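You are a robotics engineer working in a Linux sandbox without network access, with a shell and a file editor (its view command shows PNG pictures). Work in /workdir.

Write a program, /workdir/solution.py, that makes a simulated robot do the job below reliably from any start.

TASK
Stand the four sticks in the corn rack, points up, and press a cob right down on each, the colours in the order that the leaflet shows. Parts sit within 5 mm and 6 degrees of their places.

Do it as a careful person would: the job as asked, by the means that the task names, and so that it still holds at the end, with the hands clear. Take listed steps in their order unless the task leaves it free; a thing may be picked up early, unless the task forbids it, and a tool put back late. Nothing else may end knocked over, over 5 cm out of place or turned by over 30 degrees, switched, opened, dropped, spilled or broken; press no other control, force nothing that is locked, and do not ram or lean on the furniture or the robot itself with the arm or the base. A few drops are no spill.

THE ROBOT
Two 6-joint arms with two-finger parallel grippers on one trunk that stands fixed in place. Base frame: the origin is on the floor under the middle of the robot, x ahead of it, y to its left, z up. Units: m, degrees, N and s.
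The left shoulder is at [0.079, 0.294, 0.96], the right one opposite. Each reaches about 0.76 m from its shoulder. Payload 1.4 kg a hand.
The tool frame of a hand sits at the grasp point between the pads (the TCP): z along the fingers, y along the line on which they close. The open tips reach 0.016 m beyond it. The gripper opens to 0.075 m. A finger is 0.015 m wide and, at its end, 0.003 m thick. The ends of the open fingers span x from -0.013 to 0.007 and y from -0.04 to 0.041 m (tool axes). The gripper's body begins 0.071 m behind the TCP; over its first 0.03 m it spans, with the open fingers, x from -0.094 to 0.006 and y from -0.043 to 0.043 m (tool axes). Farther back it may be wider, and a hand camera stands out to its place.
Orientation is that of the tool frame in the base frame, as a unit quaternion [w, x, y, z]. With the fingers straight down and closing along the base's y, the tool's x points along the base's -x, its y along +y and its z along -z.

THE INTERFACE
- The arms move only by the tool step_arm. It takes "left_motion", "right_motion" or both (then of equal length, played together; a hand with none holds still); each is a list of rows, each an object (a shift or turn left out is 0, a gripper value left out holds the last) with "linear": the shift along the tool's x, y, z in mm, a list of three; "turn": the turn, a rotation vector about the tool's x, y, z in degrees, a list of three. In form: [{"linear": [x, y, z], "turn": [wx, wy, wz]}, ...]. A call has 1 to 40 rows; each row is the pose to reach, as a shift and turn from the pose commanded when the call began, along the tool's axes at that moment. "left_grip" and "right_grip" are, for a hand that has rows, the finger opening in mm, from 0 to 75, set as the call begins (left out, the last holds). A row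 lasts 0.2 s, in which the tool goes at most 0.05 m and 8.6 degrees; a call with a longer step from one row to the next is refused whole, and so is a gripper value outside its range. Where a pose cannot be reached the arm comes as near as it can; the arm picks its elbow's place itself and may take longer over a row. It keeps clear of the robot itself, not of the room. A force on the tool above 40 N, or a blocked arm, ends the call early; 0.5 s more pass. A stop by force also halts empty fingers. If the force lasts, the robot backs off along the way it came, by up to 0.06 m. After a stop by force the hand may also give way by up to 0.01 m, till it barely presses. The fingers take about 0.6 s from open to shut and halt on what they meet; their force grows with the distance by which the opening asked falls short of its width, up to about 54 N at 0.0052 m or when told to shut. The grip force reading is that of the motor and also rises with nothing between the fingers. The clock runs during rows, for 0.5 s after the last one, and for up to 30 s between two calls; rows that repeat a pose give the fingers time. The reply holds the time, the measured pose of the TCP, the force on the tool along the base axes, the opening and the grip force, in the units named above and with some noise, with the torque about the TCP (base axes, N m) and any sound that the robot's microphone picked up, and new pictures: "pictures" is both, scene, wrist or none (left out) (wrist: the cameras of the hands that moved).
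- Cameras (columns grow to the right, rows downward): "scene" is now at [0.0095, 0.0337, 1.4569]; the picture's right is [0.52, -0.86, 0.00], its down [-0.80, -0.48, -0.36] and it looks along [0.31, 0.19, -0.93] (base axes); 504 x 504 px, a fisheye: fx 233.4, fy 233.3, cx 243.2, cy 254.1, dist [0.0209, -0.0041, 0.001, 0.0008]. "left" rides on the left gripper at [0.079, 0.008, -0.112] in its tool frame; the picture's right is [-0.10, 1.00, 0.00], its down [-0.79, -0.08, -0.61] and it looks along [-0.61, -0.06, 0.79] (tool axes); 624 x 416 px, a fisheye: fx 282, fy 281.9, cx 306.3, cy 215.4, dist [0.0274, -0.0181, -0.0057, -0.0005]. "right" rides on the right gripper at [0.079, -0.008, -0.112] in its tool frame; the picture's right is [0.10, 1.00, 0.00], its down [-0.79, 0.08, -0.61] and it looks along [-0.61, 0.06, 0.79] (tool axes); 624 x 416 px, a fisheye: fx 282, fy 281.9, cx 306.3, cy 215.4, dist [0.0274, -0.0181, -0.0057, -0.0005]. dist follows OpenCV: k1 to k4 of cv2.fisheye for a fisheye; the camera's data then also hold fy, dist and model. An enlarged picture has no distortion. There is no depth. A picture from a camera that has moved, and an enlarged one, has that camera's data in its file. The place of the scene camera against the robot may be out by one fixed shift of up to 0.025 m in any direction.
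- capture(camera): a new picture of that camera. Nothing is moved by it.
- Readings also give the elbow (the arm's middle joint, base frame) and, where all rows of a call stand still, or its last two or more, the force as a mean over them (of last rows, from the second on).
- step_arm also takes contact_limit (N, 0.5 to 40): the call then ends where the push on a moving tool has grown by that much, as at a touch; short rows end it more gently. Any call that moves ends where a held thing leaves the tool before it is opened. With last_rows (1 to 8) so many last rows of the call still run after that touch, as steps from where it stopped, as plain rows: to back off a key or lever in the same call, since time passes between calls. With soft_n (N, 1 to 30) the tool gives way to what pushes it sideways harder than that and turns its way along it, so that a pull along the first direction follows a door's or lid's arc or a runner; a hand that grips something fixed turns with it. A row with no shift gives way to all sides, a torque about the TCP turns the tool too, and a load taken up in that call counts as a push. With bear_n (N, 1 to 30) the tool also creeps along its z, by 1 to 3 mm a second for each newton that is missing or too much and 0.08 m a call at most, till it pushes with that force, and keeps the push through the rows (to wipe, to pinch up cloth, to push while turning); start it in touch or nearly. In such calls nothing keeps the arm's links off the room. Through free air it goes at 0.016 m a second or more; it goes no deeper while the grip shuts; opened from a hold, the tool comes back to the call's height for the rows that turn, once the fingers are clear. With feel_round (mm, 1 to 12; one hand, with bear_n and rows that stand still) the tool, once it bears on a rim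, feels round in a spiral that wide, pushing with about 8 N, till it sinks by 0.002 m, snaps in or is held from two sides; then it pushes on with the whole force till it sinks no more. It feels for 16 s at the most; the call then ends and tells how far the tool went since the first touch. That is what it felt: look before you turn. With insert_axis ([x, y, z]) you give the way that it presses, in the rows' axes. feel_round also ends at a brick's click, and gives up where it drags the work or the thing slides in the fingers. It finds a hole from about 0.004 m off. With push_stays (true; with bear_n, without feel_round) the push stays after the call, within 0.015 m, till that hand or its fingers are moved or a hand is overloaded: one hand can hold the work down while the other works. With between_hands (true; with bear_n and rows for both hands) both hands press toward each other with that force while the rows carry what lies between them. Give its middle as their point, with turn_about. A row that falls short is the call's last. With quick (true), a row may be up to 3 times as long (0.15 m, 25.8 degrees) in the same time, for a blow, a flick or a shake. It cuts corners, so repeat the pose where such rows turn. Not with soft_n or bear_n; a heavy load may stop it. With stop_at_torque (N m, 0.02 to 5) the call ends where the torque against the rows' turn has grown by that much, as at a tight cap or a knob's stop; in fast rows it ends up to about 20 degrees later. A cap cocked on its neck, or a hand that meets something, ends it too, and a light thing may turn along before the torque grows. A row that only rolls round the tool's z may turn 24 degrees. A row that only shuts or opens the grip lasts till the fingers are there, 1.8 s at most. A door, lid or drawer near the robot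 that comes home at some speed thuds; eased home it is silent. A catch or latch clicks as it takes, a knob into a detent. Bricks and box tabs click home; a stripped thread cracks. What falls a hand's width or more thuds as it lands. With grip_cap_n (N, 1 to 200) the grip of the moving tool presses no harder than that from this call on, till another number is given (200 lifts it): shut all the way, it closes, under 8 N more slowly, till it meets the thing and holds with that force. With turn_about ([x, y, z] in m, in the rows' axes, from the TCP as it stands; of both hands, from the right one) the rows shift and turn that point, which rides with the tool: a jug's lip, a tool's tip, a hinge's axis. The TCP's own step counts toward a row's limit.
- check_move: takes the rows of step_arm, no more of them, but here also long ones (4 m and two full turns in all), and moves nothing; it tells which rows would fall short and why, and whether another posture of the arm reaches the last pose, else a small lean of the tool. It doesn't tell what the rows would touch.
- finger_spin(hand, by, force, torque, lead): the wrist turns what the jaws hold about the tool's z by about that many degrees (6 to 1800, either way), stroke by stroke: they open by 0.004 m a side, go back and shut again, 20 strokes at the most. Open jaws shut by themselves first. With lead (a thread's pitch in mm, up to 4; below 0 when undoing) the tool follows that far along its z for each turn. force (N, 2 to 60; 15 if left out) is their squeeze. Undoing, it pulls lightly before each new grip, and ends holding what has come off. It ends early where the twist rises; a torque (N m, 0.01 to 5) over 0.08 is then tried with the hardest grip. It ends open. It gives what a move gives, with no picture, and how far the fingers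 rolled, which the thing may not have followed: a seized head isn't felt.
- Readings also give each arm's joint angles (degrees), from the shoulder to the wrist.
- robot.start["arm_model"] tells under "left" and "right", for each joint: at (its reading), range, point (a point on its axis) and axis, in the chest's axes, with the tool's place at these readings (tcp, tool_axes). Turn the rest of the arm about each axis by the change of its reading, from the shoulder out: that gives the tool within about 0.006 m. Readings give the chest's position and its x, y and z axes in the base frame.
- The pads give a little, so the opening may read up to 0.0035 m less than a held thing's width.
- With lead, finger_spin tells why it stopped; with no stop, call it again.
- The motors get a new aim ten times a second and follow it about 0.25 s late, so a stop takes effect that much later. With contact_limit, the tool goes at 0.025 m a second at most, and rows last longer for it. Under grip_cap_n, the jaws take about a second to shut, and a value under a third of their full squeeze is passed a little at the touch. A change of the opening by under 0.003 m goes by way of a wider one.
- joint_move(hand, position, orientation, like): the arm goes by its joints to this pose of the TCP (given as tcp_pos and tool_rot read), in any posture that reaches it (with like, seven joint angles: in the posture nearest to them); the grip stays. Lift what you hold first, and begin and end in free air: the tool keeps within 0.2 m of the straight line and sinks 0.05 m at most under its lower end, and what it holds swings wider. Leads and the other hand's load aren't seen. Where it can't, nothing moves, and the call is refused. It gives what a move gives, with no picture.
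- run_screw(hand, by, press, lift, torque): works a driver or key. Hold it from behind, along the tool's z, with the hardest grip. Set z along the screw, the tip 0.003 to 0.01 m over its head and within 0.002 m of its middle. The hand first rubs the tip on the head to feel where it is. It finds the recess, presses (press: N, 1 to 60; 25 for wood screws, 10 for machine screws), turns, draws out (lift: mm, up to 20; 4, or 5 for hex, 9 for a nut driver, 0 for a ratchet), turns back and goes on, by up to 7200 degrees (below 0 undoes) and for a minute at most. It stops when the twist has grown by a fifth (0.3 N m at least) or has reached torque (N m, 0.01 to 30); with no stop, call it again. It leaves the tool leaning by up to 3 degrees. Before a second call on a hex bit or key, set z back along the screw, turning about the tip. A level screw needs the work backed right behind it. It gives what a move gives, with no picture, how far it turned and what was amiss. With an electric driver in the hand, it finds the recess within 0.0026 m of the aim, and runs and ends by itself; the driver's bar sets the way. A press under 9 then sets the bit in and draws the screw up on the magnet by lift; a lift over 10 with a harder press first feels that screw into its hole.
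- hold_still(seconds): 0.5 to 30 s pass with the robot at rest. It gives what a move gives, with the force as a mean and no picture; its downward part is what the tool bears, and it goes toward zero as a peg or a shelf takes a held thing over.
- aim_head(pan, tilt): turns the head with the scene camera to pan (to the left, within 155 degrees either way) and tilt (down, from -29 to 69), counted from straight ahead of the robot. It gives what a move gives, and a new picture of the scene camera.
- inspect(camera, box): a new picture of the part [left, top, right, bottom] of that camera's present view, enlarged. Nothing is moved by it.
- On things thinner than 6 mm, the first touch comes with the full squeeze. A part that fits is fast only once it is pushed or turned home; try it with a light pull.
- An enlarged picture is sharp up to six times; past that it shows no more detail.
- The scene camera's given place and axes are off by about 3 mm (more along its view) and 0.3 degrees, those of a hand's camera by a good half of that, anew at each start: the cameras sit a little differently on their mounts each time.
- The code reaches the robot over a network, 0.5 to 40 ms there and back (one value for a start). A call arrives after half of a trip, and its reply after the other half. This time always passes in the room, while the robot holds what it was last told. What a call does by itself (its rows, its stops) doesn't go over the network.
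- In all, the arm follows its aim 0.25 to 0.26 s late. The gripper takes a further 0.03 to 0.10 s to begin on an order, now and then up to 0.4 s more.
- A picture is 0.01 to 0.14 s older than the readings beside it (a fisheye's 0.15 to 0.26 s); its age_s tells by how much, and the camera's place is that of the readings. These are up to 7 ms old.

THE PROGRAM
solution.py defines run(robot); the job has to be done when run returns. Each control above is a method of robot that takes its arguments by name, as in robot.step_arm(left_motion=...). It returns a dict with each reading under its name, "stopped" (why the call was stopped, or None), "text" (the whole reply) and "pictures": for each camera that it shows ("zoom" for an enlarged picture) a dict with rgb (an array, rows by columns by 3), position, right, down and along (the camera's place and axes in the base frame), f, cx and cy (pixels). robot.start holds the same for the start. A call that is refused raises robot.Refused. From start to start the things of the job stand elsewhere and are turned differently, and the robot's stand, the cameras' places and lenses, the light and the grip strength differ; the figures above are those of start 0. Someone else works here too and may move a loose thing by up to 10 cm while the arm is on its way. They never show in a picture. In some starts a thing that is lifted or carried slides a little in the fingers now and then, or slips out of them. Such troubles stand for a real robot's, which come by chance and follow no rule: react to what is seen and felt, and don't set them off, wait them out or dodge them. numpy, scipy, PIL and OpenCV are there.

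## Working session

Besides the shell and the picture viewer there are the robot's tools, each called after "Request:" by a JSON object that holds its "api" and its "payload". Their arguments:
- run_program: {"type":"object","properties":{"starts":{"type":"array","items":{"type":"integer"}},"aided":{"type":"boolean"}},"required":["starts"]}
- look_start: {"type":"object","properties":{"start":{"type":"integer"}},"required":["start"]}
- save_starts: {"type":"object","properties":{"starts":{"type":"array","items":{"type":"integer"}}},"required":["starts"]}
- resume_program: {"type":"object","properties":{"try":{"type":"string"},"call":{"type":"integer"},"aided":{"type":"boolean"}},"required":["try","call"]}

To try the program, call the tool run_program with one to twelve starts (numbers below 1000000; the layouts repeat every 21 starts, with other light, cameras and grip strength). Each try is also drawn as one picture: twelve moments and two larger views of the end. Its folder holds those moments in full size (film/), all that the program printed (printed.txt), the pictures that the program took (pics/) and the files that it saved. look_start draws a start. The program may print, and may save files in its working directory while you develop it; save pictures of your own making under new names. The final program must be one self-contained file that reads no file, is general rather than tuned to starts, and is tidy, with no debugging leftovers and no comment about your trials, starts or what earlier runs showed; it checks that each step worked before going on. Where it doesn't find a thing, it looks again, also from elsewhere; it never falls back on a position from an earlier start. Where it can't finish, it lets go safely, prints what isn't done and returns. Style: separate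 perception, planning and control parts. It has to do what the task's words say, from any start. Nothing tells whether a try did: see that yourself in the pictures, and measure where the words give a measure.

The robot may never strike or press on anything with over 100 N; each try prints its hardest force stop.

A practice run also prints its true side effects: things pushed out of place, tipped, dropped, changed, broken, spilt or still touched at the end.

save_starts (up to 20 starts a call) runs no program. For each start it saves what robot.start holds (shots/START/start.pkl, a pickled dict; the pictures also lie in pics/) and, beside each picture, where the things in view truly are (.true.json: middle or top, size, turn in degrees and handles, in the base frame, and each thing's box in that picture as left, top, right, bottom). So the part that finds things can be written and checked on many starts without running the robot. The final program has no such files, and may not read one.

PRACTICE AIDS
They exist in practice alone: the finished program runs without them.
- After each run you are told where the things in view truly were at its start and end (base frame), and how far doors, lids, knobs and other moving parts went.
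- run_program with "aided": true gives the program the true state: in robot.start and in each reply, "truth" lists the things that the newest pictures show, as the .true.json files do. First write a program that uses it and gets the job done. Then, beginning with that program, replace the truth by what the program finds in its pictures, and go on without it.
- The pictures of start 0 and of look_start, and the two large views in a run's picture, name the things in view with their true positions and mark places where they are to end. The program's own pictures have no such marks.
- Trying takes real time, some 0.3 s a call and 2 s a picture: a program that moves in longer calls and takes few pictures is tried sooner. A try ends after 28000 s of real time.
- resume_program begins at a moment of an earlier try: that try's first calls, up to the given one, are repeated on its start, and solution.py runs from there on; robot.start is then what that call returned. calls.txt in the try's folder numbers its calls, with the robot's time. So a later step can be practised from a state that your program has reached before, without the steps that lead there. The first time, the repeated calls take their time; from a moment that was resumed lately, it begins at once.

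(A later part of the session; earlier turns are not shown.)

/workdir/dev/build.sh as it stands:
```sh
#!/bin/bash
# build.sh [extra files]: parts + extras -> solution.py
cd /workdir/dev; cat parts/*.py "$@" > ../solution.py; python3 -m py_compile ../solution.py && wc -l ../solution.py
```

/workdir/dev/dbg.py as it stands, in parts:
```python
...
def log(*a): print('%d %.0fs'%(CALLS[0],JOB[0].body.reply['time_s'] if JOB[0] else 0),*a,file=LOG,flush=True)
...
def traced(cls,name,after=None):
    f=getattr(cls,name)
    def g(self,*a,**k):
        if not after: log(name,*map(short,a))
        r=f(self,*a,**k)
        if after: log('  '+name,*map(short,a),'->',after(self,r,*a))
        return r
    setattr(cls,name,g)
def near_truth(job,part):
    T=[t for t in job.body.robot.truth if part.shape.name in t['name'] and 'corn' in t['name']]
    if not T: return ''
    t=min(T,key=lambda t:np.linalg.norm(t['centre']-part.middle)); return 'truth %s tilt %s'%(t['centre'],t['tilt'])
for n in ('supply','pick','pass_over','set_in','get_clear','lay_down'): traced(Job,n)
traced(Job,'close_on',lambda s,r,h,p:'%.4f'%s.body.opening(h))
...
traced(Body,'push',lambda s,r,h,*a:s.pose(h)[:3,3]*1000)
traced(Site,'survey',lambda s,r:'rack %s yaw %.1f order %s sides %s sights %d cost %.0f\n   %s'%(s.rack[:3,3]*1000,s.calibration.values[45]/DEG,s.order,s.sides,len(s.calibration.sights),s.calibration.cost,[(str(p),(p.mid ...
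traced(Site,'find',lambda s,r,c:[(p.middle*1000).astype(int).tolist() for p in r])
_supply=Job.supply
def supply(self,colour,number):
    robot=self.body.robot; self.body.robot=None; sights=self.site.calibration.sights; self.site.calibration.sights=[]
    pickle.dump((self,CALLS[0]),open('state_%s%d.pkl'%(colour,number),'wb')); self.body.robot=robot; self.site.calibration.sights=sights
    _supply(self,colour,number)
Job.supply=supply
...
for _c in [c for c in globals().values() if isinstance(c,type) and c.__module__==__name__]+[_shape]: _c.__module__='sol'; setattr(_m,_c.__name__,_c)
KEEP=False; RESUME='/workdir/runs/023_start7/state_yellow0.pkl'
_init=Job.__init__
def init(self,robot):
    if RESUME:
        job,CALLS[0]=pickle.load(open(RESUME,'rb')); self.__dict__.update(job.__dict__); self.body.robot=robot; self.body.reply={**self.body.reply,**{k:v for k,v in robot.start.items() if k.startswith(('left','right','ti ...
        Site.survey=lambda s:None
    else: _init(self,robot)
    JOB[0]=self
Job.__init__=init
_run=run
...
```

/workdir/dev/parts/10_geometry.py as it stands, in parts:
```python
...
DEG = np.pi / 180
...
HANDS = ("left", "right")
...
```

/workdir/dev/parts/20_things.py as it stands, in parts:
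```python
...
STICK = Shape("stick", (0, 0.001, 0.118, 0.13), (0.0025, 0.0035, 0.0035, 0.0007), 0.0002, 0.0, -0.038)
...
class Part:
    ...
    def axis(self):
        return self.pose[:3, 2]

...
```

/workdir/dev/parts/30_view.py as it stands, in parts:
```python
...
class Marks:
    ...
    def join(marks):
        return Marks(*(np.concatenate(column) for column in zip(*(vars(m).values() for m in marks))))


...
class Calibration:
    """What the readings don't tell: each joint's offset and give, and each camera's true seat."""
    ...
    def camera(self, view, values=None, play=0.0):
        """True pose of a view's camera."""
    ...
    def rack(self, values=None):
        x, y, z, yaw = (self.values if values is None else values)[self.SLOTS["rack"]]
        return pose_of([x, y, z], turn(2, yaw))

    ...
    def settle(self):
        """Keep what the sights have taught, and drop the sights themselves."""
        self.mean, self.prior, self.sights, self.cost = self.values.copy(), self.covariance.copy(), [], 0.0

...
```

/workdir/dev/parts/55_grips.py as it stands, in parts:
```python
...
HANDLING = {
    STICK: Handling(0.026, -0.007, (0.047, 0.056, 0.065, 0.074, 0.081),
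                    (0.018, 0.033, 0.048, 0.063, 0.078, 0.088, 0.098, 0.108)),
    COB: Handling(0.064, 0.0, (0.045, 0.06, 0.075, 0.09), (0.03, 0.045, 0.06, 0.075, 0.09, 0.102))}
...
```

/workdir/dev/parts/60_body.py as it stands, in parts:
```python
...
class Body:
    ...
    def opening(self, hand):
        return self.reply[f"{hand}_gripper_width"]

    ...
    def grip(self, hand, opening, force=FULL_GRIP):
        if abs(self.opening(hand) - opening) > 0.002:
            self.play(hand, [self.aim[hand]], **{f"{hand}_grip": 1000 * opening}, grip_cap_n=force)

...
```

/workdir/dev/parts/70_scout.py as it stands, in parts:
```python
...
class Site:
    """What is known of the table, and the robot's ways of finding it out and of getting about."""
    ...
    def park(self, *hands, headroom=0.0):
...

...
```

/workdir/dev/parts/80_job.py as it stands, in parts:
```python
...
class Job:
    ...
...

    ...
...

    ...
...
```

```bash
# ======================================================================================
# Control: looking round and moving about
# ======================================================================================

TABLE_AREA = np.array([[0.35, 0.45, TABLE_HEIGHT_GUESS], [0.9, -0.4, TABLE_HEIGHT_GUESS]])
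RACK_SPACE = np.r_[RACK_CORNERS, RACK_HOLES + (COB.seat + COB.length) * Z]
SEARCH_SPOTS = np.array([(x, y, TABLE_HEIGHT_GUESS) for x in (0.42, 0.7) for y in (0.3, 0.0, -0.3)])
SEARCH_RADIUS = 0.215
LYING_HEIGHT = {STICK: 0.015, COB: 0.024}       # of the axis over the table, roughly
HEAD_TURNS = np.array([[0, 48], [15, 42], [-15, 54]]) * DEG
SURVEY_LOOKS = 7


def square(middle, radius):
    return middle + radius * heading(np.arange(4) * np.pi / 2)


class Site:
    """What is known of the table, and the robot's ways of finding it out and of getting about."""

    def __init__(self, body):
        self.body, self.calibration = body, body.calibration
        self.sides = (-0.42, 0.6)
        self.leaflet, self.order = None, None
        self.lying = []
        self.placed = {}        # the parts that stand in the rack, by shape and number of the hole

    @property
    def rack(self):
        return self.calibration.rack()

    def hole(self, number):
        return apply(self.rack, RACK_HOLES[number])

    def wanted(self, shape, number):
        """The part that belongs at a hole, as it should stand."""
        colour = "wood" if shape is STICK else self.order[number]
        return Part(shape, part_pose(self.hole(number) + shape.seat * Z, Z), colour)

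    def empty_holes(self):
        return [number for number in HOLE_NUMBERS if (STICK, number) not in self.placed]

    def room(self, hand=None, without=(), headroom=0.0):
        """The room as it is for one arm, or with no arm in it."""
        boxes = [(self.rack @ pose_of(RACK_HEIGHT / 2 * Z), np.r_[RACK_HALF, RACK_HEIGHT / 2])]
        if self.leaflet is not None:
            boxes.append((self.leaflet @ pose_of([0, LEAFLET_SIZE[1] / 2, -0.1]), np.r_[LEAFLET_SIZE / 2, 0.1] + 0.008))
        parts = [part for part in self.lying + list(self.placed.values()) if part not in without]
        return Room(self.rack[2, 3] + headroom, self.sides, boxes, parts, hand and self.body.balls(OTHER[hand]))

    def hidden(self, view, part, points):
        """Which points of a part the arms or other things hide from a view."""
        itself = [other for other in self.room().parts if np.linalg.norm(other.middle - part.middle) < 0.03]
        hidden = self.room(without=itself).hides(view.eye, points)
        for hand in HANDS:
            arm = arm_balls(hand, self.body.joints(hand), self.body.opening(hand))
            hidden |= hidden_by_balls(view.eye, points, *arm)
        return hidden

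    # ---- moving about

    def check_move(self, hand, stopped):
        if self.body.load[hand] and not self.body.holds(hand):
            part, self.body.load[hand] = self.body.load[hand].part, None
            self.body.relax(hand)
            raise Trouble(f"the {part} has slipped out of the {hand} hand")
        if stopped:
            raise Trouble(f"the {hand} arm was stopped ({stopped})")

    def go_to_any(self, hand, postures, headroom=0.0):
        """Take an arm to the first of these postures that has a free path; returns whether one has."""
        body, room = self.body, self.room(hand, headroom=headroom)
        for q in postures:
            if np.abs(body.joints(hand) - q).max() < 1.5 * DEG:
                return True
            path = plan_path(room, hand, body.joints(hand), q, body.opening(hand), body.load[hand])
            if path is not None:
                self.check_move(hand, body.follow(hand, path))
                return True
        return False

    def go(self, hand, q, headroom=0.0):
        if not self.go_to_any(hand, [q], headroom):
            raise Trouble(f"no free path for the {hand} arm")

    def glide(self, hand, pose, stride=0.02):
        self.check_move(hand, self.body.glide(hand, pose, stride))

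    def draw_back(self, hand):
        body = self.body
        self.glide(hand, plan_retreat(self.room(hand), hand, body.pose(hand), body.opening(hand), body.load[hand]))

    def park(self, *hands, headroom=0.0):
        """Take arms out of the way; one that is hemmed in goes last."""
        hands = sorted(hands, key=lambda hand: np.abs(self.body.joints(hand) - PARK[hand]).sum())
        for hand in [hand for hand in hands if not self.go_to_any(hand, [PARK[hand]], headroom)]:
            if not self.go_to_any(hand, [PARK[hand]]):
                self.draw_back(hand)
                self.go(hand, PARK[hand])

    # ---- the first survey

    def survey(self):
        """Find the rack, the leaflet and the parts, and calibrate the robot on the rack."""
        self.park(*HANDS, headroom=0.1)
        for pan, tilt in HEAD_TURNS:
            self.body.turn_head(pan, tilt)
            overview = self.body.look("scene", TABLE_AREA, margin=0.0)
            if self.find_rack(overview) and self.find_leaflet(overview):
                break
        else:
            raise Trouble("the rack or the leaflet is not in sight")
        beside = self.body.look("scene", square(np.array([self.rack[0, 3], -0.5, self.rack[2, 3]]), 0.22))
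        self.sides = (right_edge(beside, self.rack[:3, 3]) + 0.02, self.sides[1])
        for hand in HANDS:
            self.calibrate(hand)
        if label_side([sight for sight, _ in self.calibration.sights]) < 0:
            self.calibration.turn_rack_round()
        self.calibration.settle()
        self.find_leaflet(self.body.place(overview))
        self.search_table()

    def find_rack(self, overview):
        rough = spot_rack(overview, self.rack[2, 3])
        if rough is None:
            return False
        if rough[:3, 0] @ self.rack[:3, 0] < 0:
            rough = rough @ spun(np.pi)
        trial = copy.deepcopy(self.calibration)
        trial.restart_rack(rough)
        view = self.body.look("scene", apply(rough, RACK_CORNERS))
        sight = sight_rack(view, rough, trial.doubt_against_rack(view), self.empty_holes())
        if sight is None or not trial.learn(sight):
            return False
        self.calibration = self.body.calibration = trial
        self.placed = {place: self.wanted(*place) for place in self.placed}
        return True

    def find_leaflet(self, overview):
        leaflet = find_leaflet(overview, self.rack)
        if leaflet is None:
            return False
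        self.leaflet = leaflet
        last_picture = np.array([[0.25, 0, 0], [0.5, 0.45, 0]]) * np.r_[LEAFLET_SIZE, 0]
        for corners, margin in ((last_picture, 0.2), (LEAFLET_CORNERS, 0.05)):
            self.order = self.order or read_order(self.body.look("scene", apply(leaflet, corners), margin), leaflet)
        return self.order is not None

    def tour(self, hand, count):
        """Take a hand's camera to one place after another from which it sees the rack."""
        self.body.grip(hand, WIDE_OPEN)
        for q in survey_postures(self.room(hand, headroom=0.03), hand, self.rack, count):
            if self.go_to_any(hand, [q], headroom=0.05):
                yield
        self.park(hand, headroom=0.05)

    def calibrate(self, hand):
        learned = 0
        for count in (SURVEY_LOOKS, 2 * SURVEY_LOOKS):
            for _ in self.tour(hand, count):
                view = self.body.look(hand, apply(self.rack, RACK_CORNERS), margin=0.3)
                sight = sight_rack(view, self.rack, view.doubt)
                learned += sight is not None and self.calibration.learn(sight)
            if learned >= 4:
                return
        raise Trouble(f"the {hand} camera cannot make out the rack")

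    # ---- the rack and what stands in it

    def look_at_rack(self, camera):
        """A view of the rack and all that it may hold, with the marks of the rack's edges if they are found."""
        view = self.body.look(camera, apply(self.rack, RACK_SPACE), margin=0.05)
        sight = sight_rack(view, self.rack, view.doubt, self.empty_holes())
        return view, sight and replace(sight.marks, points=apply(self.rack, sight.marks.points))

    def fit_standing(self, part, looks):
        """The fit of a part that should stand in the rack, or None if it is not seen there."""
        fit = Fit([view for view, _ in looks], [Guess(part, standing_doubt(part.shape))], self.hidden,
                  {v: marks for v, (_, marks) in enumerate(looks) if marks})
        return fit if fit.agreement(0) > 0.6 else None

    def check_rack(self):
        if rack_strays(self.body.look("scene", apply(self.rack, RACK_SPACE), margin=0.05), self.rack, self.leaflet):
            raise Trouble("the rack has been moved")

    def follow_rack(self):
        """A look at the rack with the scene camera, after finding it anew if it has moved."""
        view, marks = self.look_at_rack("scene")
        if marks and np.percentile(np.abs(marks.misses(view, view.pose)), 85) < 2.0:
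            return view, marks
        for pan, tilt in HEAD_TURNS:
            self.body.turn_head(pan, tilt)
            if self.find_rack(self.body.look("scene", TABLE_AREA, margin=0.0)):
                return self.look_at_rack("scene")
        raise Trouble("the rack is not in sight")

    def take_stock(self, unsure):
        """Check what stands in the rack, and look for a part at the unsure place too.

        Returns, for each place, how far the part that stands there is seen to be off it.
        """
        look, offsets = self.follow_rack(), {}
        places = [place for place in self.placed if place[0] is COB or (COB, place[1]) not in self.placed]
        for place in places + [unsure] * (unsure is not None and unsure not in self.placed):
            part = self.wanted(*place)
            fit = self.fit_standing(part, [look])
            if fit is None and place in self.placed:
                fit = self.look_closer(part)
            self.placed.pop(place, None)
            if fit is not None:
                self.placed[place], offsets[place] = part, fit.offset(0)
        return offsets

    def look_closer(self, part):
        """Fit a standing part from the hands' cameras; None if they don't see it either."""
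        for hand in HANDS:
            if self.body.load[hand] is None:
                for _ in self.tour(hand, 3):
                    if fit := self.fit_standing(part, [self.look_at_rack(hand)]):
                        self.park(hand)
                        return fit
        return None

    # ---- lying parts

    def parts_in(self, view, colour, around, radius):
        """The lying parts of a colour that a view shows near a point."""
        height = self.rack[2, 3] + LYING_HEIGHT[shape_of(colour)]
        parts = []
        for spotted in spot_parts(view, colour, np.r_[around[:2], height], radius):
            line = np.linspace(view.eye, spotted.middle, 300)
            if any(distance_to_part(line, part).min() < 0.004 for part in self.placed.values()):
                continue
            on_top = view.on_level(view.project(spotted.middle), self.hole(0)[2] + spotted.shape.radius)
            if np.all(np.abs(apply(inverse(self.rack), on_top)[:2]) < RACK_HALF):
                spotted.pose = shifted(spotted.pose, on_top - spotted.middle)
            parts.append(confirm_part(view, spotted, self.hidden))
        return [part for part in parts if part]

    def search_near(self, around, camera="scene"):
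        """Bring up to date which parts lie near a point."""
        around = np.r_[around[:2], self.rack[2, 3] + 0.02]
        view = self.body.look(camera, square(around, SEARCH_RADIUS + 0.04), margin=0.0)
        away = [part.colour for part in self.placed.values() if part.shape is COB]
        away += [load.part.colour for load in self.body.load.values() if load and load.part.shape is COB]
        for colour in ["wood"] * bool(self.empty_holes()) + [colour for colour in COB_COLOURS if colour not in away]:
            found = self.parts_in(view, colour, around, SEARCH_RADIUS)
            reach = SEARCH_RADIUS - 0.03 if camera == "scene" else 0.0
            self.lying = found + [part for part in self.lying if part.colour != colour or (
                np.linalg.norm(part.middle - around) > reach
                and all(np.linalg.norm(part.middle - new.middle) > 0.02 for new in found))]

    def search_table(self):
        self.lying = []
        for spot in SEARCH_SPOTS:
            self.search_near(spot)

    def searches(self):
        """Look over the table again and again, from ever other places."""
        for pan, tilt in HEAD_TURNS[::-1]:
            self.body.turn_head(pan, tilt)
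            self.search_table()
            yield
        for hand in HANDS:
            self.body.grip(hand, WIDE_OPEN)
            for spot in SEARCH_SPOTS[SIGN[hand] * SEARCH_SPOTS[:, 1] >= 0]:
                if self.go_to_any(hand, overhead_postures(self.room(hand), hand, spot), headroom=0.04):
                    self.search_near(spot, hand)
                    yield
            self.park(hand)

    def known(self, colour):
        """The lying parts of a colour: those on the rack first, then from left to right, the doubtful ones last."""
        best = sorted((part for part in self.lying if part.colour == colour), key=lambda part: -part.merit)
        best = best[:len(self.empty_holes()) if colour == "wood" else 1]
        return sorted(best, key=lambda part: (part.merit < 0.75 * best[0].merit, part.middle[2] < self.hole(0)[2],
                                              -part.middle[1]))

    def find(self, colour):
        """The lying parts of a colour, freshly seen."""
        if self.known(colour):
            self.search_near(self.known(colour)[0].middle)
        if not self.known(colour) and not any(self.known(colour) for _ in self.searches()):
            raise Trouble(f"no {name_of(colour)} is in sight")
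        self.park(*HANDS)
        return self.known(colour)


E
cat > parts/80_job.py <<'E'
# ======================================================================================
# Control: the job
# ======================================================================================

ATTEMPTS = 8                        # for each part
PUSHES = {STICK: (4.0,), COB: (9.0, 11.0, 13.0)}        # in N; a cob gets the next one till it snaps home
LIGHT_GRIP = 1.5                    # in N: a standing cob can swivel between the pads
ROCKING = (-0.008, 0.003)           # where a cob's middle is taken to centre its stick's foot
WELL_PLACED, MISPLACED = 0.0044, 0.0065     # how far off a cob may be: when let go, and when seen later from afar


@dataclass
class Aim:
    """What the cameras tell of the way into a hole or on to a stick, by the working arm's readings."""
    mouth: np.ndarray           # the point at which the held part's foot has to enter
    home: np.ndarray            # where its foot has to end
    up: np.ndarray
    doubt: float                # of the foot's place beside the mouth


def poised(tool, seat, foot, axis):
    """The tool pose, near this one, that holds a part with its foot at a point and along an axis."""
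    part = tool @ seat
    return pose_of(foot, swing(part[:3, 2], axis) @ part[:3, :3]) @ inverse(seat)


class Job:
    """Takes the parts, one after the other, from where they lie to their places."""

    def __init__(self, robot):
        self.body = Body(robot)
        self.site = Site(self.body)
        self.origin = None              # the part last picked up, as it lay
        self.pressed = set()            # the places of the cobs that are right down and upright
        self.attempts = Counter()       # by place

    def left_to_do(self):
        """The places, as shape and number of the hole, that are not done yet."""
        return ([(STICK, number) for number in self.site.empty_holes()]
                + [(COB, number) for number in HOLE_NUMBERS if (COB, number) not in self.pressed])

    def holder(self):
        return next((hand for hand in HANDS if self.body.load[hand]), None)

    def do(self):
        self.site.survey()
        self.work()

    def work(self):
        """Fill the places in their order, with a look at the result after each; a step that fails is tried again."""
        site, failed = self.site, False
        place = self.left_to_do()[0]
        while place and self.attempts[place] < ATTEMPTS:
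            self.attempts[place] += 1
            try:
                if failed:
                    self.recover(place)
                if place == self.left_to_do()[0]:
                    self.supply(*place)
                site.park(*HANDS)
                self.review(None)
                place, failed = next(iter(self.left_to_do()), None), False
            except (Trouble, np.linalg.LinAlgError) as trouble:
                print(f"{place[0].name} {place[1] + 1}: {trouble}")
                failed = True

    def review(self, unsure):
        """Look at the rack; a cob that has come off its place has to be done again."""
        offsets = self.site.take_stock(unsure)
        self.pressed = {place for place in self.pressed if place in offsets
                        and (np.linalg.norm(offsets[place]) < MISPLACED or self.attempts[place] > 2)}

    def get_clear(self):
        """Take the hands out of any tight spot, an empty one first, and park them."""
        body = self.body
        for hand in sorted(HANDS, key=lambda hand: body.load[hand] is not None):
            if not body.holds(hand):
                body.load[hand] = None
                body.relax(hand)
                body.grip(hand, max(body.opening(hand), HANDLING[STICK].opening) + 0.01)
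            if self.site.room(hand).clearance(hand, body.joints(hand), body.opening(hand), body.load[hand]) < 0.015:
                self.site.draw_back(hand)
        self.site.park(*HANDS)

    def recover(self, place):
        """After a failed step, find out anew where everything is."""
        self.get_clear()
        self.review(None if self.holder() else place)
        self.site.search_table()
        if self.holder() and (self.attempts[place] % 3 == 0 or place != self.left_to_do()[0]):
            self.lay_down(self.holder())

    def wind_up(self):
        """Leave the hands empty and clear, and tell what is not done."""
        try:
            self.get_clear()
            if self.holder():
                self.lay_down(self.holder())
        except Trouble as trouble:
            print(trouble)
        for shape, number in self.left_to_do():
            print(f"not done: {shape.name} {number + 1}")

    def supply(self, shape, number):
        """Bring the right part to its place at a hole."""
        site, wanted = self.site, self.site.wanted(shape, number)
        if (shape, number) in site.placed:
            return self.press_again(number)
        stick = [site.placed[STICK, number]] if shape is COB else []
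        if self.holder() is None:
            self.fetch(wanted, stick, whim=0.4 * (self.attempts[shape, number] // 3))
        route = Route(site.room(without=stick), shape, wanted.pose)
        for _ in range(3):
            hand = self.holder()
            grip = inverse(self.body.load[hand].seat)[None]
            if route.direct(hand, grip)[0] + 0.2 > route.onward(hand, grip).max():
                break
            self.pass_over(hand, route)
        return self.set_in(self.holder(), number, wanted, stick)

    # ---- picking up and laying down

    def fetch(self, wanted, stick, whim):
        site = self.site
        for part in site.find(wanted.colour):
            route = Route(site.room(without=stick + [part]), part.shape, wanted.pose)
            hand, grip = plan_pick(site.room(without=[part]), part, route, whim)
            if hand:
                return self.pick(hand, part, grip)
        raise Trouble(f"the {wanted} is out of reach")

    def close_on(self, hand, part):
        """Shut the fingers; if they don't find the part between them, open them again."""
        self.body.grip(hand, 0.0)
        if not 1.1 * part.shape.radius < self.body.opening(hand) < 2 * part.shape.radius + 0.004:
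            self.body.grip(hand, HANDLING[part.shape].opening)
            raise Trouble(f"the {hand} hand missed the {part}")

    def reach(self, hand, tool):
        """Take the open fingers straight to a pose round a part; returns how far they stay from it."""
        body, ahead = self.body, tool[:3, 2]
        self.site.glide(hand, backed(tool, 0.045))
        missing = body.approach(hand, backed(tool, 0.035), ahead, 0.0015)
        body.feed(hand, (0.033 + missing @ ahead) * ahead, stride=0.007)
        return np.linalg.norm(body.creep(hand, tool, 0.002, rounds=3))

    def pick(self, hand, part, grip):
        body, site, opening = self.body, self.site, HANDLING[part.shape].opening
        body.grip(hand, WIDE_OPEN)
        site.go(hand, solve_joints(hand, backed(part.pose @ grip, STAND_OFF)))
        seen = site.parts_in(body.look(hand, part.ends, margin=0.3), part.colour, part.middle, 0.022)
        seen = [other for other in seen if other.axis @ part.axis > 0.97]
        if not seen:
            raise Trouble(f"the {part} is not where it was")
        part.pose = max(seen, key=lambda other: other.merit).pose
        body.grip(hand, opening)
        if self.reach(hand, above_table(part.pose @ grip, opening, site.rack[2, 3])) > 0.008:
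            raise Trouble(f"something keeps the {hand} hand from the {part}")
        self.close_on(hand, part)
        site.lying.remove(part)
        self.origin = replace(part)
        body.set_load(hand, Load(part, inverse(body.pose(hand)) @ part.pose))
        site.draw_back(hand)
        self.look_at_load(hand, [hand])

    def lay_down(self, hand):
        body, site, load = self.body, self.site, self.body.load[hand]
        tool = plan_lay_down(site.room(hand), hand, load, self.origin)
        site.go(hand, solve_joints(hand, shifted(tool, HOVER * Z)))
        site.glide(hand, tool, stride=0.008)
        site.lying.append(body.held(hand))
        body.set_load(hand, None)
        body.grip(hand, HANDLING[load.part.shape].opening)
        site.draw_back(hand)
        site.park(hand)

    # ---- held parts

    def fit_load(self, hand, views, others=(), anchors=None):
        """Fit a hand's load, and other parts, to views of which the first is that hand's; its seat is renewed."""
        self.site.check_move(hand, None)
        load = self.body.load[hand]
        for looseness in (1.0, 3.0):
            guess = Guess(replace(self.body.held(hand)), held_doubt(load.seat, looseness), hand)
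            fit = Fit(views, list(others) + [guess], self.site.hidden, anchors)
            if fit.agreement(len(others), 0) > 0.6:
                load.seat = inverse(self.body.pose(hand)) @ fit.as_seen(0, fit.part_pose(len(others)))
                return fit
        raise Trouble(f"the {load.part} in the {hand} hand cannot be made out")

    def look_at_load(self, hand, cameras):
        ends = self.body.held(hand).ends
        return self.fit_load(hand, [self.body.look(camera, ends, margin=0.25) for camera in cameras])

    def pass_over(self, giver, route):
        body, site, taker = self.body, self.site, OTHER[giver]
        load = body.load[giver]
        part, opening = load.part, HANDLING[load.part.shape].opening
        place = np.array([np.clip(self.origin.middle[0] + 0.04, 0.42, 0.52), 0.0, site.rack[2, 3] + 0.17])
        q, grip = plan_hand_over(site.room(), giver, load, route, place)
        site.park(taker)
        site.go(giver, q)
        body.grip(taker, WIDE_OPEN)
        site.go(taker, solve_joints(taker, backed(body.held(giver).pose @ grip, STAND_OFF)))
        fit = self.look_at_load(giver, [giver, taker])
        if fit.agreement(0, 1) < 0.6:
            raise Trouble(f"the {taker} hand does not see the {part}")
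        if hand_gaps(part.shape, inverse(load.seat), grip) < 0.003:
            raise Trouble(f"the {part} has slid too far to be passed as planned")
        pose, giving = fit.as_seen(1, fit.part_pose(0)), body.pose(giver)
        body.grip(taker, opening)
        if self.reach(taker, pose @ grip) > 0.006 or np.linalg.norm(difference(giving, body.pose(giver))[:3]) > 0.006:
            raise Trouble(f"the hands are in each other's way at the {part}")
        site.check_move(giver, None)
        self.close_on(taker, part)
        body.set_load(giver, None)
        body.set_load(taker, Load(part, inverse(body.pose(taker)) @ pose))
        body.grip(giver, opening)
        site.draw_back(giver)
        self.look_at_load(taker, [taker, giver])

    # ---- setting in

    def take_aim(self, hand, number, stick, cameras):
        """Measure the held part against its hole, or against its stick."""
        body, site = self.body, self.site
        part, hole = body.held(hand), site.hole(number)
        sought = np.r_[part.ends, [hole + 0.02 * Z * (1 if stick else -1)]]
        views = [body.look(camera, sought, margin=0.12) for camera in cameras]
        if stick:
            fit = self.fit_load(hand, views, [Guess(stick[0], pose_doubt(0.001, 2 * DEG, -STICK.seat / 2))])
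        else:
            marks = {v: find_hole(view, hole) for v, view in enumerate(views)}
            fit = self.fit_load(hand, views, anchors={v: found for v, found in marks.items() if found})

        def mouth(state=None):
            return apply(fit.part_pose(0, state), STICK.length * Z) if stick else hole

        home = apply(fit.part_pose(0), -STICK.seat / 2 * Z) - STICK.seat / 2 * Z if stick else hole
        doubt = fit.doubt_of(lambda state: (fit.part_pose(len(stick), state)[:3, 3] - mouth(state))[:2])
        frame = fit.as_seen(0, np.eye(4))
        return Aim(apply(frame, mouth()), apply(frame, home + part.shape.seat * Z), frame[:3, 2],
                   np.sqrt(np.trace(doubt)))

    def post_watch(self, hand, number, stick, eyes):
        """Send the other hand to where it sees the hole, or the stick's point, from another side than these eyes."""
        body, site, helper = self.body, self.site, OTHER[hand]
        mouth = site.hole(number) + (STICK.length + STICK.seat if stick else 0.0) * Z
        load = body.load[hand]
        stages = [poised(body.pose(hand), load.seat, mouth + height * Z, Z) for height in (0.03, 0.0, -0.04)]
        balls = [arm_balls(hand, solve_joints(hand, stage), WIDE_OPEN) for stage in stages]
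        room = replace(site.room(without=stick), other_arm=tuple(map(np.concatenate, zip(*balls))))
        wanted = mouth + np.outer(np.linspace(-0.08 if stick else 0, load.part.shape.length, 14), Z)
        body.grip(helper, WIDE_OPEN)
        site.go_to_any(helper, watch_postures(room, helper, mouth + np.outer([0.002, 0.012], Z), wanted, eyes))

    def line_up(self, hand, number, stick):
        """Bring the held part's foot just over its hole, or over its stick's point."""
        body, load = self.body, self.body.load[hand]
        tolerance = 0.0012 if stick else 0.0007
        cameras = [hand, OTHER[hand]]
        eyes = [apply(body.pose(hand), CAMERA_SEAT[hand])]
        self.post_watch(hand, number, stick, eyes)
        self.site.check_rack()
        doubts = 0
        for _ in range(8):
            aim = self.take_aim(hand, number, stick, cameras)
            part = body.held(hand)
            offset = part.at(0) - aim.mouth
            height, aside = offset @ aim.up, np.linalg.norm(np.cross(offset, aim.up))
            sure = aim.doubt < tolerance
            if sure and aside < 2 * tolerance and height < 0.009 and angle_between(part.axis, aim.up) < 2 * DEG:
                return aim
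            if not sure and height < 0.018:
                doubts += 1
                if doubts == 1:
                    cameras.append("scene")
                else:
                    eyes.append(apply(body.pose(OTHER[hand]), CAMERA_SEAT[OTHER[hand]]))
                    self.post_watch(hand, number, stick, eyes)
            over = aim.mouth + (0.006 if aim.doubt < 0.002 else 0.012) * aim.up
            body.approach(hand, poised(body.pose(hand), load.seat, over, aim.up), -aim.up, tolerance)
        raise Trouble(f"the {load.part} cannot be lined up")

    def enter(self, hand, aim):
        """Feed the part's foot in at the mouth; if it lands beside it, lift it again."""
        body, seat = self.body, self.body.load[hand].seat
        over = poised(body.pose(hand), seat, aim.mouth + 0.004 * aim.up, aim.up)
        body.approach(hand, over, -aim.up, 0.0004, rounds=4)
        short = -body.feed(hand, -0.016 * aim.up, stride=0.002) @ aim.up
        self.site.check_move(hand, None)
        if short > 0.006:
            self.site.glide(hand, shifted(over, 0.008 * aim.up), stride=0.01)
        return short <= 0.006

    def press(self, hand):
        """Push the held part down; returns whether it was heard to snap home."""
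        body, load, snaps = self.body, self.body.load[hand], self.body.snaps
        for force in PUSHES[load.part.shape]:
            if body.snaps == snaps:
                body.push(hand, -force * Z, load.seat[:3, 3])
        return body.snaps > snaps

    def set_in(self, hand, number, wanted, stick):
        body, site, load = self.body, self.site, self.body.load[hand]
        tools, scores = best_placing(site.room(without=stick), hand, inverse(load.seat)[None], wanted.shape, wanted.pose)
        if scores[0] <= 0:
            raise Trouble(f"the {hand} hand cannot bring the {wanted} to its place")
        site.park(OTHER[hand])
        site.go(hand, solve_joints(hand, shifted(tools[0], HOVER * Z)))
        for _ in range(6):
            aim = self.line_up(hand, number, stick)
            if self.enter(hand, aim):
                break
        else:
            raise Trouble(f"the {wanted} does not go in")
        home = poised(body.pose(hand), load.seat, aim.home, aim.up)
        body.feed(hand, home[:3, 3] - body.pose(hand)[:3, 3])
        if not self.press(hand) and (body.held(hand).at(0) - aim.home) @ aim.up > 0.006:
            site.glide(hand, shifted(home, 0.052 * aim.up), stride=0.008)
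            raise Trouble(f"the {wanted} does not go right down")
        site.placed[wanted.shape, number] = wanted
        body.load[hand] = None
        if stick:
            self.straighten(hand, number, [hand, OTHER[hand], "scene"])
        body.grip(hand, HANDLING[wanted.shape].opening)
        site.draw_back(hand)

    # ---- standing cobs

    def offset_of(self, cob, cameras):
        fit = self.site.fit_standing(cob, [self.site.look_at_rack(camera) for camera in cameras])
        if fit is None:
            raise Trouble(f"the {cob} is not seen on its stick")
        return fit.offset(0)

    def straighten(self, hand, number, cameras):
        """Let go of a cob so that it stays nearly upright.

        Its stick has play in the hole, and tips the farther, the farther its foot lies off the middle.
        Rocking the cob right over one way and a little the other levers the foot to the middle.
        """
        body, cob = self.body, self.site.placed[COB, number]
        tool, foot = body.pose(hand), self.site.placed[STICK, number].at(0)
        lever = (tool[2, 3] - foot[2]) / (cob.middle[2] - foot[2])
        ahead = unit(np.cross(tool[:3, 1], Z))      # along the pads
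        offset = self.offset_of(cob, cameras)
        upright = tool[:3, 3] - lever * offset
        for _ in range(5):
            if offset[2] > WELL_PLACED:
                raise Trouble(f"the {cob} is not right down")
            body.grip(hand, 0.0, LIGHT_GRIP)
            for reach in ROCKING:
                body.sway(hand, upright + lever * reach * ahead)
            body.grip(hand, HANDLING[COB].opening)
            offset = self.offset_of(cob, cameras)
            if np.linalg.norm(offset) < WELL_PLACED:
                break
            upright += ((body.pose(hand)[:3, 3] - lever * offset - upright) @ ahead) * ahead
        self.pressed.add((COB, number))

    def press_again(self, number):
        """Take hold of a cob that is on its stick already, press it down and straighten it."""
        body, site = self.body, self.site
        cob = site.placed[COB, number]
        room = site.room(without=[cob, site.placed[STICK, number]])
        route = Route(room, COB, cob.pose)
        hand = max(HANDS, key=lambda hand: route.direct(hand, route.grips).max())
        grip = route.grips[route.direct(hand, route.grips).argmax()]
        tools, scores = best_placing(room, hand, grip[None], COB, cob.pose)
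        if scores[0] <= 0:
            raise Trouble(f"the {cob} is out of reach")
        body.grip(hand, WIDE_OPEN)
        site.go(hand, solve_joints(hand, backed(tools[0], STAND_OFF)))
        tool = shifted(tools[0], self.offset_of(cob, [hand, "scene"]))
        body.grip(hand, HANDLING[COB].opening)
        if self.reach(hand, tool) > 0.008:
            raise Trouble(f"something keeps the {hand} hand from the {cob}")
        self.close_on(hand, cob)
        body.load[hand] = Load(cob, inverse(tools[0]) @ cob.pose)
        self.press(hand)
        body.load[hand] = None
        self.straighten(hand, number, [hand, "scene"])
        site.draw_back(hand)


def run(robot):
    job = Job(robot)
    try:
        job.do()
    except Trouble as trouble:
        print(trouble)
    job.wind_up()
E
python3 - <<'E'
def sub(f,a,b):
    s=open('/workdir/dev/parts/'+f).read(); assert s.count(a)==1,(f,a,s.count(a)); open('/workdir/dev/parts/'+f,'w').write(s.replace(a,b))
sub('10_geometry.py','from dataclasses import dataclass, field, replace','from collections import Counter\nfrom dataclasses import dataclass, replace')
sub('40_parts.py','''    def camera(self, v, g, state=None):''','''    def offset(self, g):
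        """How far a part's middle is from where it was thought to be."""
        part = self.guesses[g].part
        return replace(part, pose=self.part_pose(g)).middle - part.middle

    def camera(self, v, g, state=None):''')
E
grep -n "field(" parts/*.py; ./build.sh; python3 -m pyflakes ../solution.py 2>&1 | head; cat t_plan.py | head -50
```

```text
2408 ../solution.py
python3.13: No module named pyflakes
exec(open('/workdir/dev/lib.py').read())
from layouts import layout
def nm(h,g): return f'{h[0]}{g[2,3]*1000:.0f}/{np.arcsin(-g[2,2])/DEG:.0f}'
for s in map(int,sys.argv[1:]):
    L=layout(s); rack=pose_of([*L['rack'][0][:2],0.74],turn(2,L['rack'][1]))
    cobs={k:Part(COB,part_pose(c-0.075*heading(a),heading(a)),k) for k,(c,a) in L['cobs'].items()}
    sticks=[Part(STICK,part_pose(c-0.065*heading(a),heading(a))) for c,a in L['sticks']]
    if len(sticks)<4 or len(cobs)<4: print(s,'incomplete',len(sticks),len(cobs)); continue
    parts=list(cobs.values())+sticks
    boxes=((rack@pose_of([0,0,RACK_HEIGHT/2]),np.r_[RACK_HALF,RACK_HEIGHT/2]),)
    out=[]; t=time.time()
    for i,p in enumerate(sticks+[cobs[k] for k in ('yellow','purple','white','red')]):
        hole=apply(rack,RACK_HOLES[i%4]); goal=part_pose(hole+p.shape.seat*Z,Z)
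        room=Room(sides=(-0.43,0.6),boxes=boxes,parts=[a for a in parts if a is not p]); proom=replace(room,parts=[a for a in room.parts if i<4 or a is not sticks[i-4]])
        R=Route(proom,p.shape,goal); txt=''
        try:
            h,g=plan_pick(room,p,R); txt=nm(h,g)
            for k in range(4):
                if R.direct(h,g[None])[0]>=R.onward(h,g[None]).max(): break
                q,g2=plan_hand_over(room,h,Load(p,inverse(g)),R,np.array([0.45,0.0,0.92])); h=OTHER[h]; txt+='>'+nm(h,g2); g=g2
            T,sc=best_placing(proom,h,g[None],p.shape,goal); T=T[0]; txt+='(%.1f)'%sc[0]
            mouth=hole+(0.092 if i>3 else 0)*Z; hover=shifted(T,(mouth-goal[:3,3])+0.006*Z)
            arm=arm_balls(h,solve_joints(h,hover),2*p.shape.radius); eye=apply(hover,CAMERA_SEAT[h])
            q=plan_watch(replace(proom,other_arm=arm),OTHER[h],mouth+np.outer([0.002,0.015],Z),mouth+np.outer(np.linspace(-0.08*(i>3),0.13,12),Z),[eye])
            e=mouth-apply(forward(OTHER[h],q),CAMERA_SEAT[OTHER[h]]); txt+='w%.0f/%.0f/%.0f'%(np.linalg.norm(e)*100,angle_between(e*[1,1,0],(mouth-eye)*[1,1,0])/DEG,np.arcsin(-unit(e)[2])/DEG)
        except Trouble as e: txt+=' '+str(e)
        out.append(txt); p.pose=goal
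    print(s,'%.2f %.2f'%tuple(rack[:2,3]),'%.0fs'%(time.time()-t),' | '.join(out))
```

```bash
cd /workdir/dev; python3 - <<'E'
def sub(f,a,b):
    s=open('/workdir/dev/'+f).read(); assert s.count(a)==1,(f,a,s.count(a)); open('/workdir/dev/'+f,'w').write(s.replace(a,b))
J='parts/80_job.py'
sub(J,'''    def holder(self):''','''    def next_place(self):
        return next(iter(self.left_to_do()), None)

    def holder(self):''')
sub(J,'''        site, failed = self.site, False
        place = self.left_to_do()[0]
''','''        place, failed = self.next_place(), False
''')
sub(J,'''                if place == self.left_to_do()[0]:
                    self.supply(*place)
                site.park(*HANDS)
                self.review(None)
                place, failed = next(iter(self.left_to_do()), None), False
''','''                if place == self.next_place():
                    self.supply(*place)
                    self.site.park(*HANDS)
                    self.review(None)
                place, failed = self.next_place(), False
''')
sub(J,'place != self.left_to_do()[0])','place != self.next_place())')
sub(J,'''                body.grip(hand, max(body.opening(hand), HANDLING[STICK].opening) + 0.01)
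''','''                if body.opening(hand) < 0.05:
                    body.grip(hand, body.opening(hand) + 0.015)
''')
D='dbg.py'
sub(D,"for n in ('supply','pick','pass_over','set_in','get_clear','lay_down'): traced(Job,n)","""for n in ('pick','pass_over','set_in','recover','lay_down','press_again'): traced(Job,n)
for n in ('look_closer','find_rack','search_table'): traced(Site,n)
traced(Job,'offset_of',lambda s,r,c,cams:'%s = %.1f %s'%(r*1000,np.linalg.norm(r)*1000,near_truth(s,c)))
traced(Job,'press',lambda s,r,h:r)
traced(Site,'take_stock',lambda s,r,u:'rack %s '%(s.rack[:2,3]*1000)+' '.join('%s%d %s'%(k[0].name,k[1],v*1000) for k,v in r.items()))
_confirm=confirm_part
def confirm_part(view,spotted,hidden):
    r=_confirm(view,spotted,hidden)
    if view.camera!='scene': log('    confirm',view.camera,spotted,r and '%s merit %.2f'%(r.middle*1000,r.merit))
    return r
_learn=Calibration.learn
def learn(self,sight):
    r=_learn(self,sight); LEARNT.append('%s%s%.0f'%(sight.view.camera[0],'+' if r else '-',self.cost)); return r
Calibration.learn=learn; LEARNT=[]""")
sub(D,"sights %d cost %.0f\\n","sights %s\\n")
sub(D,"len(s.calibration.sights),s.calibration.cost,","' '.join(LEARNT),")
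sub(D,"int(np.arctan2(p.axis[1],p.axis[0])/DEG))","int(np.arctan2(p.axis[1],p.axis[0])/DEG),round(float(p.merit),2))")
sub(D,"def supply(self,colour,number):\n","def supply(self,shape,number):\n    log('supply',shape.name,number,'real %.0fs'%(time.time()-T0))\n")
sub(D,"'state_%s%d.pkl'%(colour,number)","'state_%s%d_%d.pkl'%(shape.name,number,CALLS[0])")
sub(D,"_supply(self,colour,number)","_supply(self,shape,number)")
sub(D,"        Site.survey=lambda s:None\n","""        Site.survey=lambda s:None
        for o,k,v in ((self,'pressed',set()),(self,'attempts',Counter()),(self,'origin',None),(self.body,'snaps',0)):
            if not hasattr(o,k): setattr(o,k,v)
""")
sub(D,"self.body.reply={**self.body.reply,","self.site.calibration.settle(); self.body.reply={**self.body.reply,")
sub(D,"KEEP=False","KEEP=True")
E
./build.sh dbg.py
```

```text
2537 ../solution.py
```

Request:
{"api": "resume_program", "payload": {"try": "023_start7", "call": 336, "aided": true}}

```text
start 7: the program ran to its end; ended at 1544 s after 569 calls; force stops 0; side effects: none; picture: runs/029_start7/film.png
truly, at the start (base frame, m): corn rack middle [0.582, 0.124, 0.762], turned -84.0 degrees; corn stick middle [0.408, -0.084, 0.759], turned -72.0 degrees; corn stick middle [0.419, -0.116, 0.759], turned -72.0 degrees; corn stick middle [0.429, -0.149, 0.759], turned -72.0 degrees; corn stick middle [0.439, -0.181, 0.759], turned -72.0 degrees; yellow corn cob middle [0.396, 0.182, 0.765], turned -89.0 degrees; purple corn cob middle [0.394, 0.336, 0.765], turned -89.0 degrees; white corn cob middle [0.397, 0.105, 0.765], turned -89.0 degrees; red corn cob middle [0.395, 0.259, 0.765], turned -89.0 degrees; cob tray middle [0.395, 0.221, 0.747], turned -89.0 degrees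; stick rest middle [0.421, -0.133, 0.748], turned -72.0 degrees
truly, at the end (base frame, m): corn rack middle [0.582, 0.124, 0.762], turned -84.0 degrees; corn stick middle [0.572, 0.227, 0.812], turned -30.0 degrees; corn stick middle [0.579, 0.161, 0.812], turned 6.0 degrees; corn stick middle [0.586, 0.088, 0.812], turned 6.0 degrees; corn stick middle [0.591, 0.021, 0.812], turned -23.0 degrees; yellow corn cob middle [0.576, 0.223, 0.912], turned -93.0 degrees; purple corn cob middle [0.582, 0.165, 0.912], turned -78.0 degrees; white corn cob middle [0.588, 0.087, 0.912], turned -71.0 degrees; red corn cob middle [0.587, 0.024, 0.912], turned -55.0 degrees; cob tray middle [0.395, 0.22, 0.747], turned -89.0 degrees; stick rest middle [0.421, -0.133, 0.748], turned -72.0 degrees
cob 4: the rack is not in sight
cob 4: the rack is not in sight
```

```bash
cd /workdir/runs/029_start7; grep -v "fit0\|creep\|feed\|approach\|push" log.txt | sed 's/  */ /g' | cut -c1-170 | head -90; cat printed.txt | tail
```

```text
336 620s supply cob 0 real 0s
339 634s find yellow -> [[390, 187, 760]]
339 634s pick left yellow cob .
343 640s confirm left yellow cob [386.6 185.6 766.5] merit 0.96
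351 656s close_on left yellow cob -> 0.0433
355 659s set_in left 0 yellow cob .
362 674s take_aim left 0 . . -> offset [-0.5 -1.1 14.6] tilt 1.7 doubt 0.62 grip [-0.4 -1. 90.5] truth [0.572, 0.228, 0.966] tilt 2
367 682s take_aim left 0 . . -> offset [1.3 1. 5.5] tilt 0.2 doubt 0.59 grip [-0.5 -0.8 90.5] truth [0.571, 0.23, 0.957] tilt 0
372 699s enter left . -> True
374 702s SOUND: ['heard: snap']
375 707s press left -> True
380 709s offset_of yellow cob . -> [ 0.6 1.4 -0.1] = 1.5 truth [0.571, 0.23, 0.912] tilt 0
392 720s offset_of yellow cob . -> [-2.4 -4.7 -0.3] = 5.3 truth [0.568, 0.224, 0.912] tilt 2
405 734s offset_of yellow cob . -> [-3.9 1. -0. ] = 4.0 truth [0.566, 0.23, 0.912] tilt 2
409 752s take_stock . -> rack [572.9 128.1] stick1 [ 0.2 -0.1 0.1] stick2 [ 0.3 -0.4 0.1] stick3 [-0.2 0.3 -0.1] cob0 [-3.3 2.3 0.1]
409 752s supply cob 1 real 161s
410 752s find purple -> [[387, 341, 761]]
410 752s pick left purple cob .
414 762s confirm left purple cob [384.5 340.7 767.1] merit 0.84
422 777s close_on left purple cob -> 0.0435
426 780s set_in left 1 purple cob .
433 800s take_aim left 1 . . -> offset [ 0.3 -0.1 19.9] tilt 0.3 doubt 0.71 grip [-0.1 -0.7 75.9] truth [0.579, 0.159, 0.971] tilt 0
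439 810s take_aim left 1 . . -> offset [-0.3 1.1 6.2] tilt 0.3 doubt 0.67 grip [-0.6 -0.8 75.8] truth [0.579, 0.16, 0.958] tilt 0
444 828s enter left . -> True
446 830s SOUND: ['heard: snap']
447 834s press left -> True
452 837s offset_of purple cob . -> [-0.2 1.6 1.2] = 2.0 truth [0.578, 0.16, 0.912] tilt 1
465 849s offset_of purple cob . -> [3.4 1. 1.2] = 3.7 truth [0.581, 0.16, 0.912] tilt 1
469 865s take_stock . -> rack [572.9 128.1] stick2 [ 0.2 -0.5 0.1] stick3 [-0.2 0.3 -0.1] cob0 [-4.2 5. -0.6] cob1 [3.9 0.9 0.9]
469 865s supply cob 0 real 291s
469 865s press_again 0
474 880s offset_of yellow cob . -> [-4.8 4.9 0.8] = 6.9 truth [0.566, 0.234, 0.912] tilt 3
482 895s close_on left yellow cob -> 0.0429
485 900s STOPPED: stopped in row 13 (left hand): the arm was blocked; the commanded pose is now the measured one
487 904s STOPPED: stopped in row 15 (left hand): the arm was blocked; the commanded pose is now the measured one
488 909s press left -> False
491 910s offset_of yellow cob . -> [-8. 5.6 -0.4] = 9.8 truth [0.562, 0.234, 0.911] tilt 4
502 919s offset_of yellow cob . -> [ 1.7 -0.2 1.3] = 2.1 truth [0.573, 0.228, 0.912] tilt 1
505 928s take_stock . -> rack [572.9 128.1] stick2 [ 0.3 -0.5 0.1] stick3 [-0.2 0.3 -0.1] cob0 [2.5 0.3 1.2] cob1 [5.1 6.5 0.7]
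505 928s supply cob 1 real 350s
505 928s press_again 1
510 942s offset_of purple cob . -> [3.6 6.2 0.4] = 7.2 truth [0.582, 0.165, 0.912] tilt 3
517 955s close_on left purple cob -> 0.0432
523 966s press left -> False
526 968s offset_of purple cob . -> [5.2 4.8 0.3] = 7.1 truth [0.584, 0.165, 0.911] tilt 3
537 977s offset_of purple cob . -> [0.7 4.2 0.4] = 4.3 truth [0.579, 0.164, 0.912] tilt 2
540 988s take_stock . -> rack [572.9 128.1] stick2 [ 0.3 -0.5 0.1] stick3 [-0.2 0.3 -0.1] cob0 [ 5.4 -2.4 1. ] cob1 [2.1 5.2 0.9]
540 988s supply cob 2 real 406s
541 988s find white -> [[387, 107, 768]]
541 988s pick left white cob .
545 999s confirm left white cob [387. 108.3 767. ] merit 0.53
552 1012s close_on left white cob -> 0.0433
556 1015s set_in left 2 white cob .
563 1030s take_aim left 2 . . -> offset [-3. 0.2 15.5] tilt 2.4 doubt 0.73 grip [-0.2 -0.6 76.8] truth [0.586, 0.089, 0.969] tilt 2
570 1044s take_aim left 2 . . -> offset [0.1 0.1 5.5] tilt 0.2 doubt 0.70 grip [-0.4 -0.5 76.9] truth [0.586, 0.089, 0.959] tilt 1
575 1061s enter left . -> True
577 1064s SOUND: ['heard: snap']
578 1068s press left -> True
583 1070s offset_of white cob . -> [ 1. 0.7 -0.1] = 1.2 truth [0.585, 0.091, 0.912] tilt 1
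597 1082s offset_of white cob . -> [-4. 2.9 -0. ] = 4.9 truth [0.58, 0.093, 0.912] tilt 2
611 1096s offset_of white cob . -> [ 0. 4.8 -0.1] = 4.8 truth [0.585, 0.095, 0.912] tilt 2
624 1108s offset_of white cob . -> [-4.4 4.4 -0.1] = 6.2 truth [0.58, 0.094, 0.912] tilt 3
637 1120s offset_of white cob . -> [ 0.4 4.7 -0.1] = 4.7 truth [0.585, 0.094, 0.912] tilt 2
650 1132s offset_of white cob . -> [-7.2 3.9 0. ] = 8.2 truth [0.58, 0.094, 0.912] tilt 3
654 1148s take_stock . -> rack [572.9 128.1] stick3 [-0.1 0.3 -0.1] cob0 [ 5.3 -4.5 1.2] cob1 [5.1 6.4 0.7] cob2 [-3.7 5.3 -0.2]
654 1148s supply cob 0 real 586s
654 1148s press_again 0
659 1162s offset_of yellow cob . -> [ 4.5 -4.7 1.8] = 6.7 truth [0.576, 0.223, 0.912] tilt 3
667 1178s close_on left yellow cob -> 0.0432
670 1182s STOPPED: stopped in row 13 (left hand): the arm was blocked; the commanded pose is now the measured one
672 1186s STOPPED: stopped in row 15 (left hand): the arm was blocked; the commanded pose is now the measured one
673 1191s press left -> False
676 1192s offset_of yellow cob . -> [ 4.3 -3.7 0.7] = 5.7 truth [0.575, 0.224, 0.912] tilt 2
686 1201s offset_of yellow cob . -> [ 0.4 -2.8 0.9] = 3.0 truth [0.571, 0.225, 0.912] tilt 1
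689 1210s take_stock . -> rack [572.9 128.1] stick3 [-0.2 0.3 -0.1] cob0 [ 0.5 -2.3 1.1] cob1 [5. 6.4 0.7] cob2 [-3.7 5.5 -0.2]
689 1210s supply cob 1 real 644s
689 1210s press_again 1
694 1223s offset_of purple cob . -> [4.4 5.9 1. ] = 7.4 truth [0.582, 0.165, 0.912] tilt 3
700 1233s close_on left purple cob -> 0.0426
703 1238s STOPPED: stopped in row 13 (left hand): the arm was blocked; the commanded pose is now the measured one
705 1243s STOPPED: stopped in row 16 (left hand): the arm was blocked; the commanded pose is now the measured one
706 1248s press left -> False
709 1249s offset_of purple cob . -> [2.9 3.2 0.8] = 4.4 truth [0.582, 0.163, 0.912] tilt 2
720 1259s offset_of purple cob . -> [ 3. -0.8 0.9] = 3.2 truth [0.582, 0.159, 0.912] tilt 1
723 1270s take_stock . -> rack [572.9 128.1] stick3 [-0.2 0.3 -0.1] cob0 [ 5.3 -4.4 1.1] cob1 [ 4.6 -0.1 0.9] cob2 [-3.6 5.5 -0.2]
723 1270s supply cob 2 real 709s
723 1270s press_again 2
728 1284s offset_of white cob . -> [-5. 4.8 -0.1] = 6.9 truth [0.58, 0.094, 0.912] tilt 3
737 1298s close_on left white cob -> 0.0428
743 1309s press left -> False
cob 4: the rack is not in sight
cob 4: the rack is not in sight
```

```bash
cd /workdir/runs/029_start7; grep -v "fit0\|creep\|feed\|approach\|push\|take_aim\|confirm" log.txt | sed 's/  */ /g' | cut -c1-170 | sed -n '/^743/,$p'; ls pics | tail -4
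```

```text
743 1309s press left -> False
746 1310s offset_of white cob . -> [-4.8 3.1 -0.2] = 5.7 truth [0.581, 0.094, 0.912] tilt 3
756 1318s offset_of white cob . -> [-3.5 4.9 -0.3] = 6.0 truth [0.58, 0.094, 0.912] tilt 3
768 1329s offset_of white cob . -> [-1.5 3.9 -0.6] = 4.2 truth [0.58, 0.093, 0.912] tilt 2
771 1342s take_stock . -> rack [572.9 128.1] stick3 [-0.2 0.3 -0.1] cob0 [ 5.2 -4.6 1.2] cob1 [5.1 6.4 0.7] cob2 [-3.2 4.2 -0.2]
771 1342s supply cob 3 real 785s
772 1342s find red -> [[388, 263, 763]]
772 1342s pick left red cob .
786 1368s close_on left red cob -> 0.0431
790 1371s set_in left 3 red cob .
809 1420s enter left . -> True
811 1422s SOUND: ['heard: snap']
812 1426s press left -> True
817 1428s offset_of red cob . -> [ 0.5 -0. -0. ] = 0.5 truth [0.591, 0.021, 0.912] tilt 0
830 1441s offset_of red cob . -> [-1.6 0.7 -0.2] = 1.8 truth [0.587, 0.021, 0.912] tilt 2
836 1451s find_rack .
838 1452s find_rack .
841 1454s find_rack .
841 1454s PRINT cob 4: the rack is not in sight
841 1454s recover .
848 1461s find_rack .
850 1462s find_rack .
853 1464s find_rack .
853 1464s PRINT cob 4: the rack is not in sight
853 1464s recover .
858 1474s take_stock . -> rack [572.9 128.1] cob0 [ 4.8 -4.5 1.6] cob1 [5. 6.4 0.8] cob2 [-3.7 5.5 -0.1] cob3 [-3.6 1.7 -0. ]
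858 1474s search_table
864 1474s supply cob 2 real 943s
864 1474s press_again 2
869 1487s offset_of white cob . -> [-5.1 4.6 0.2] = 6.9 truth [0.58, 0.094, 0.912] tilt 3
875 1496s close_on left white cob -> 0.0425
878 1501s STOPPED: stopped in row 13 (left hand): the arm was blocked; the commanded pose is now the measured one
880 1505s STOPPED: stopped in row 16 (left hand): the arm was blocked; the commanded pose is now the measured one
881 1510s press left -> False
884 1511s offset_of white cob . -> [-6.2 3.5 0.1] = 7.1 truth [0.579, 0.093, 0.912] tilt 3
897 1522s offset_of white cob . -> [ 0.7 -1.7 0.7] = 2.0 truth [0.588, 0.088, 0.912] tilt 1
901 1534s take_stock . -> rack [572.9 128.1] cob0 [ 4.8 -4.5 1.5] cob1 [5.1 6.4 0.8] cob2 [ 4. -1.8 0.5] cob3 [-3.9 4.6 0.1]
905 1544s end, real 1021s
960_zoom.json
960_zoom.png
964_zoom.json
964_zoom.png
```

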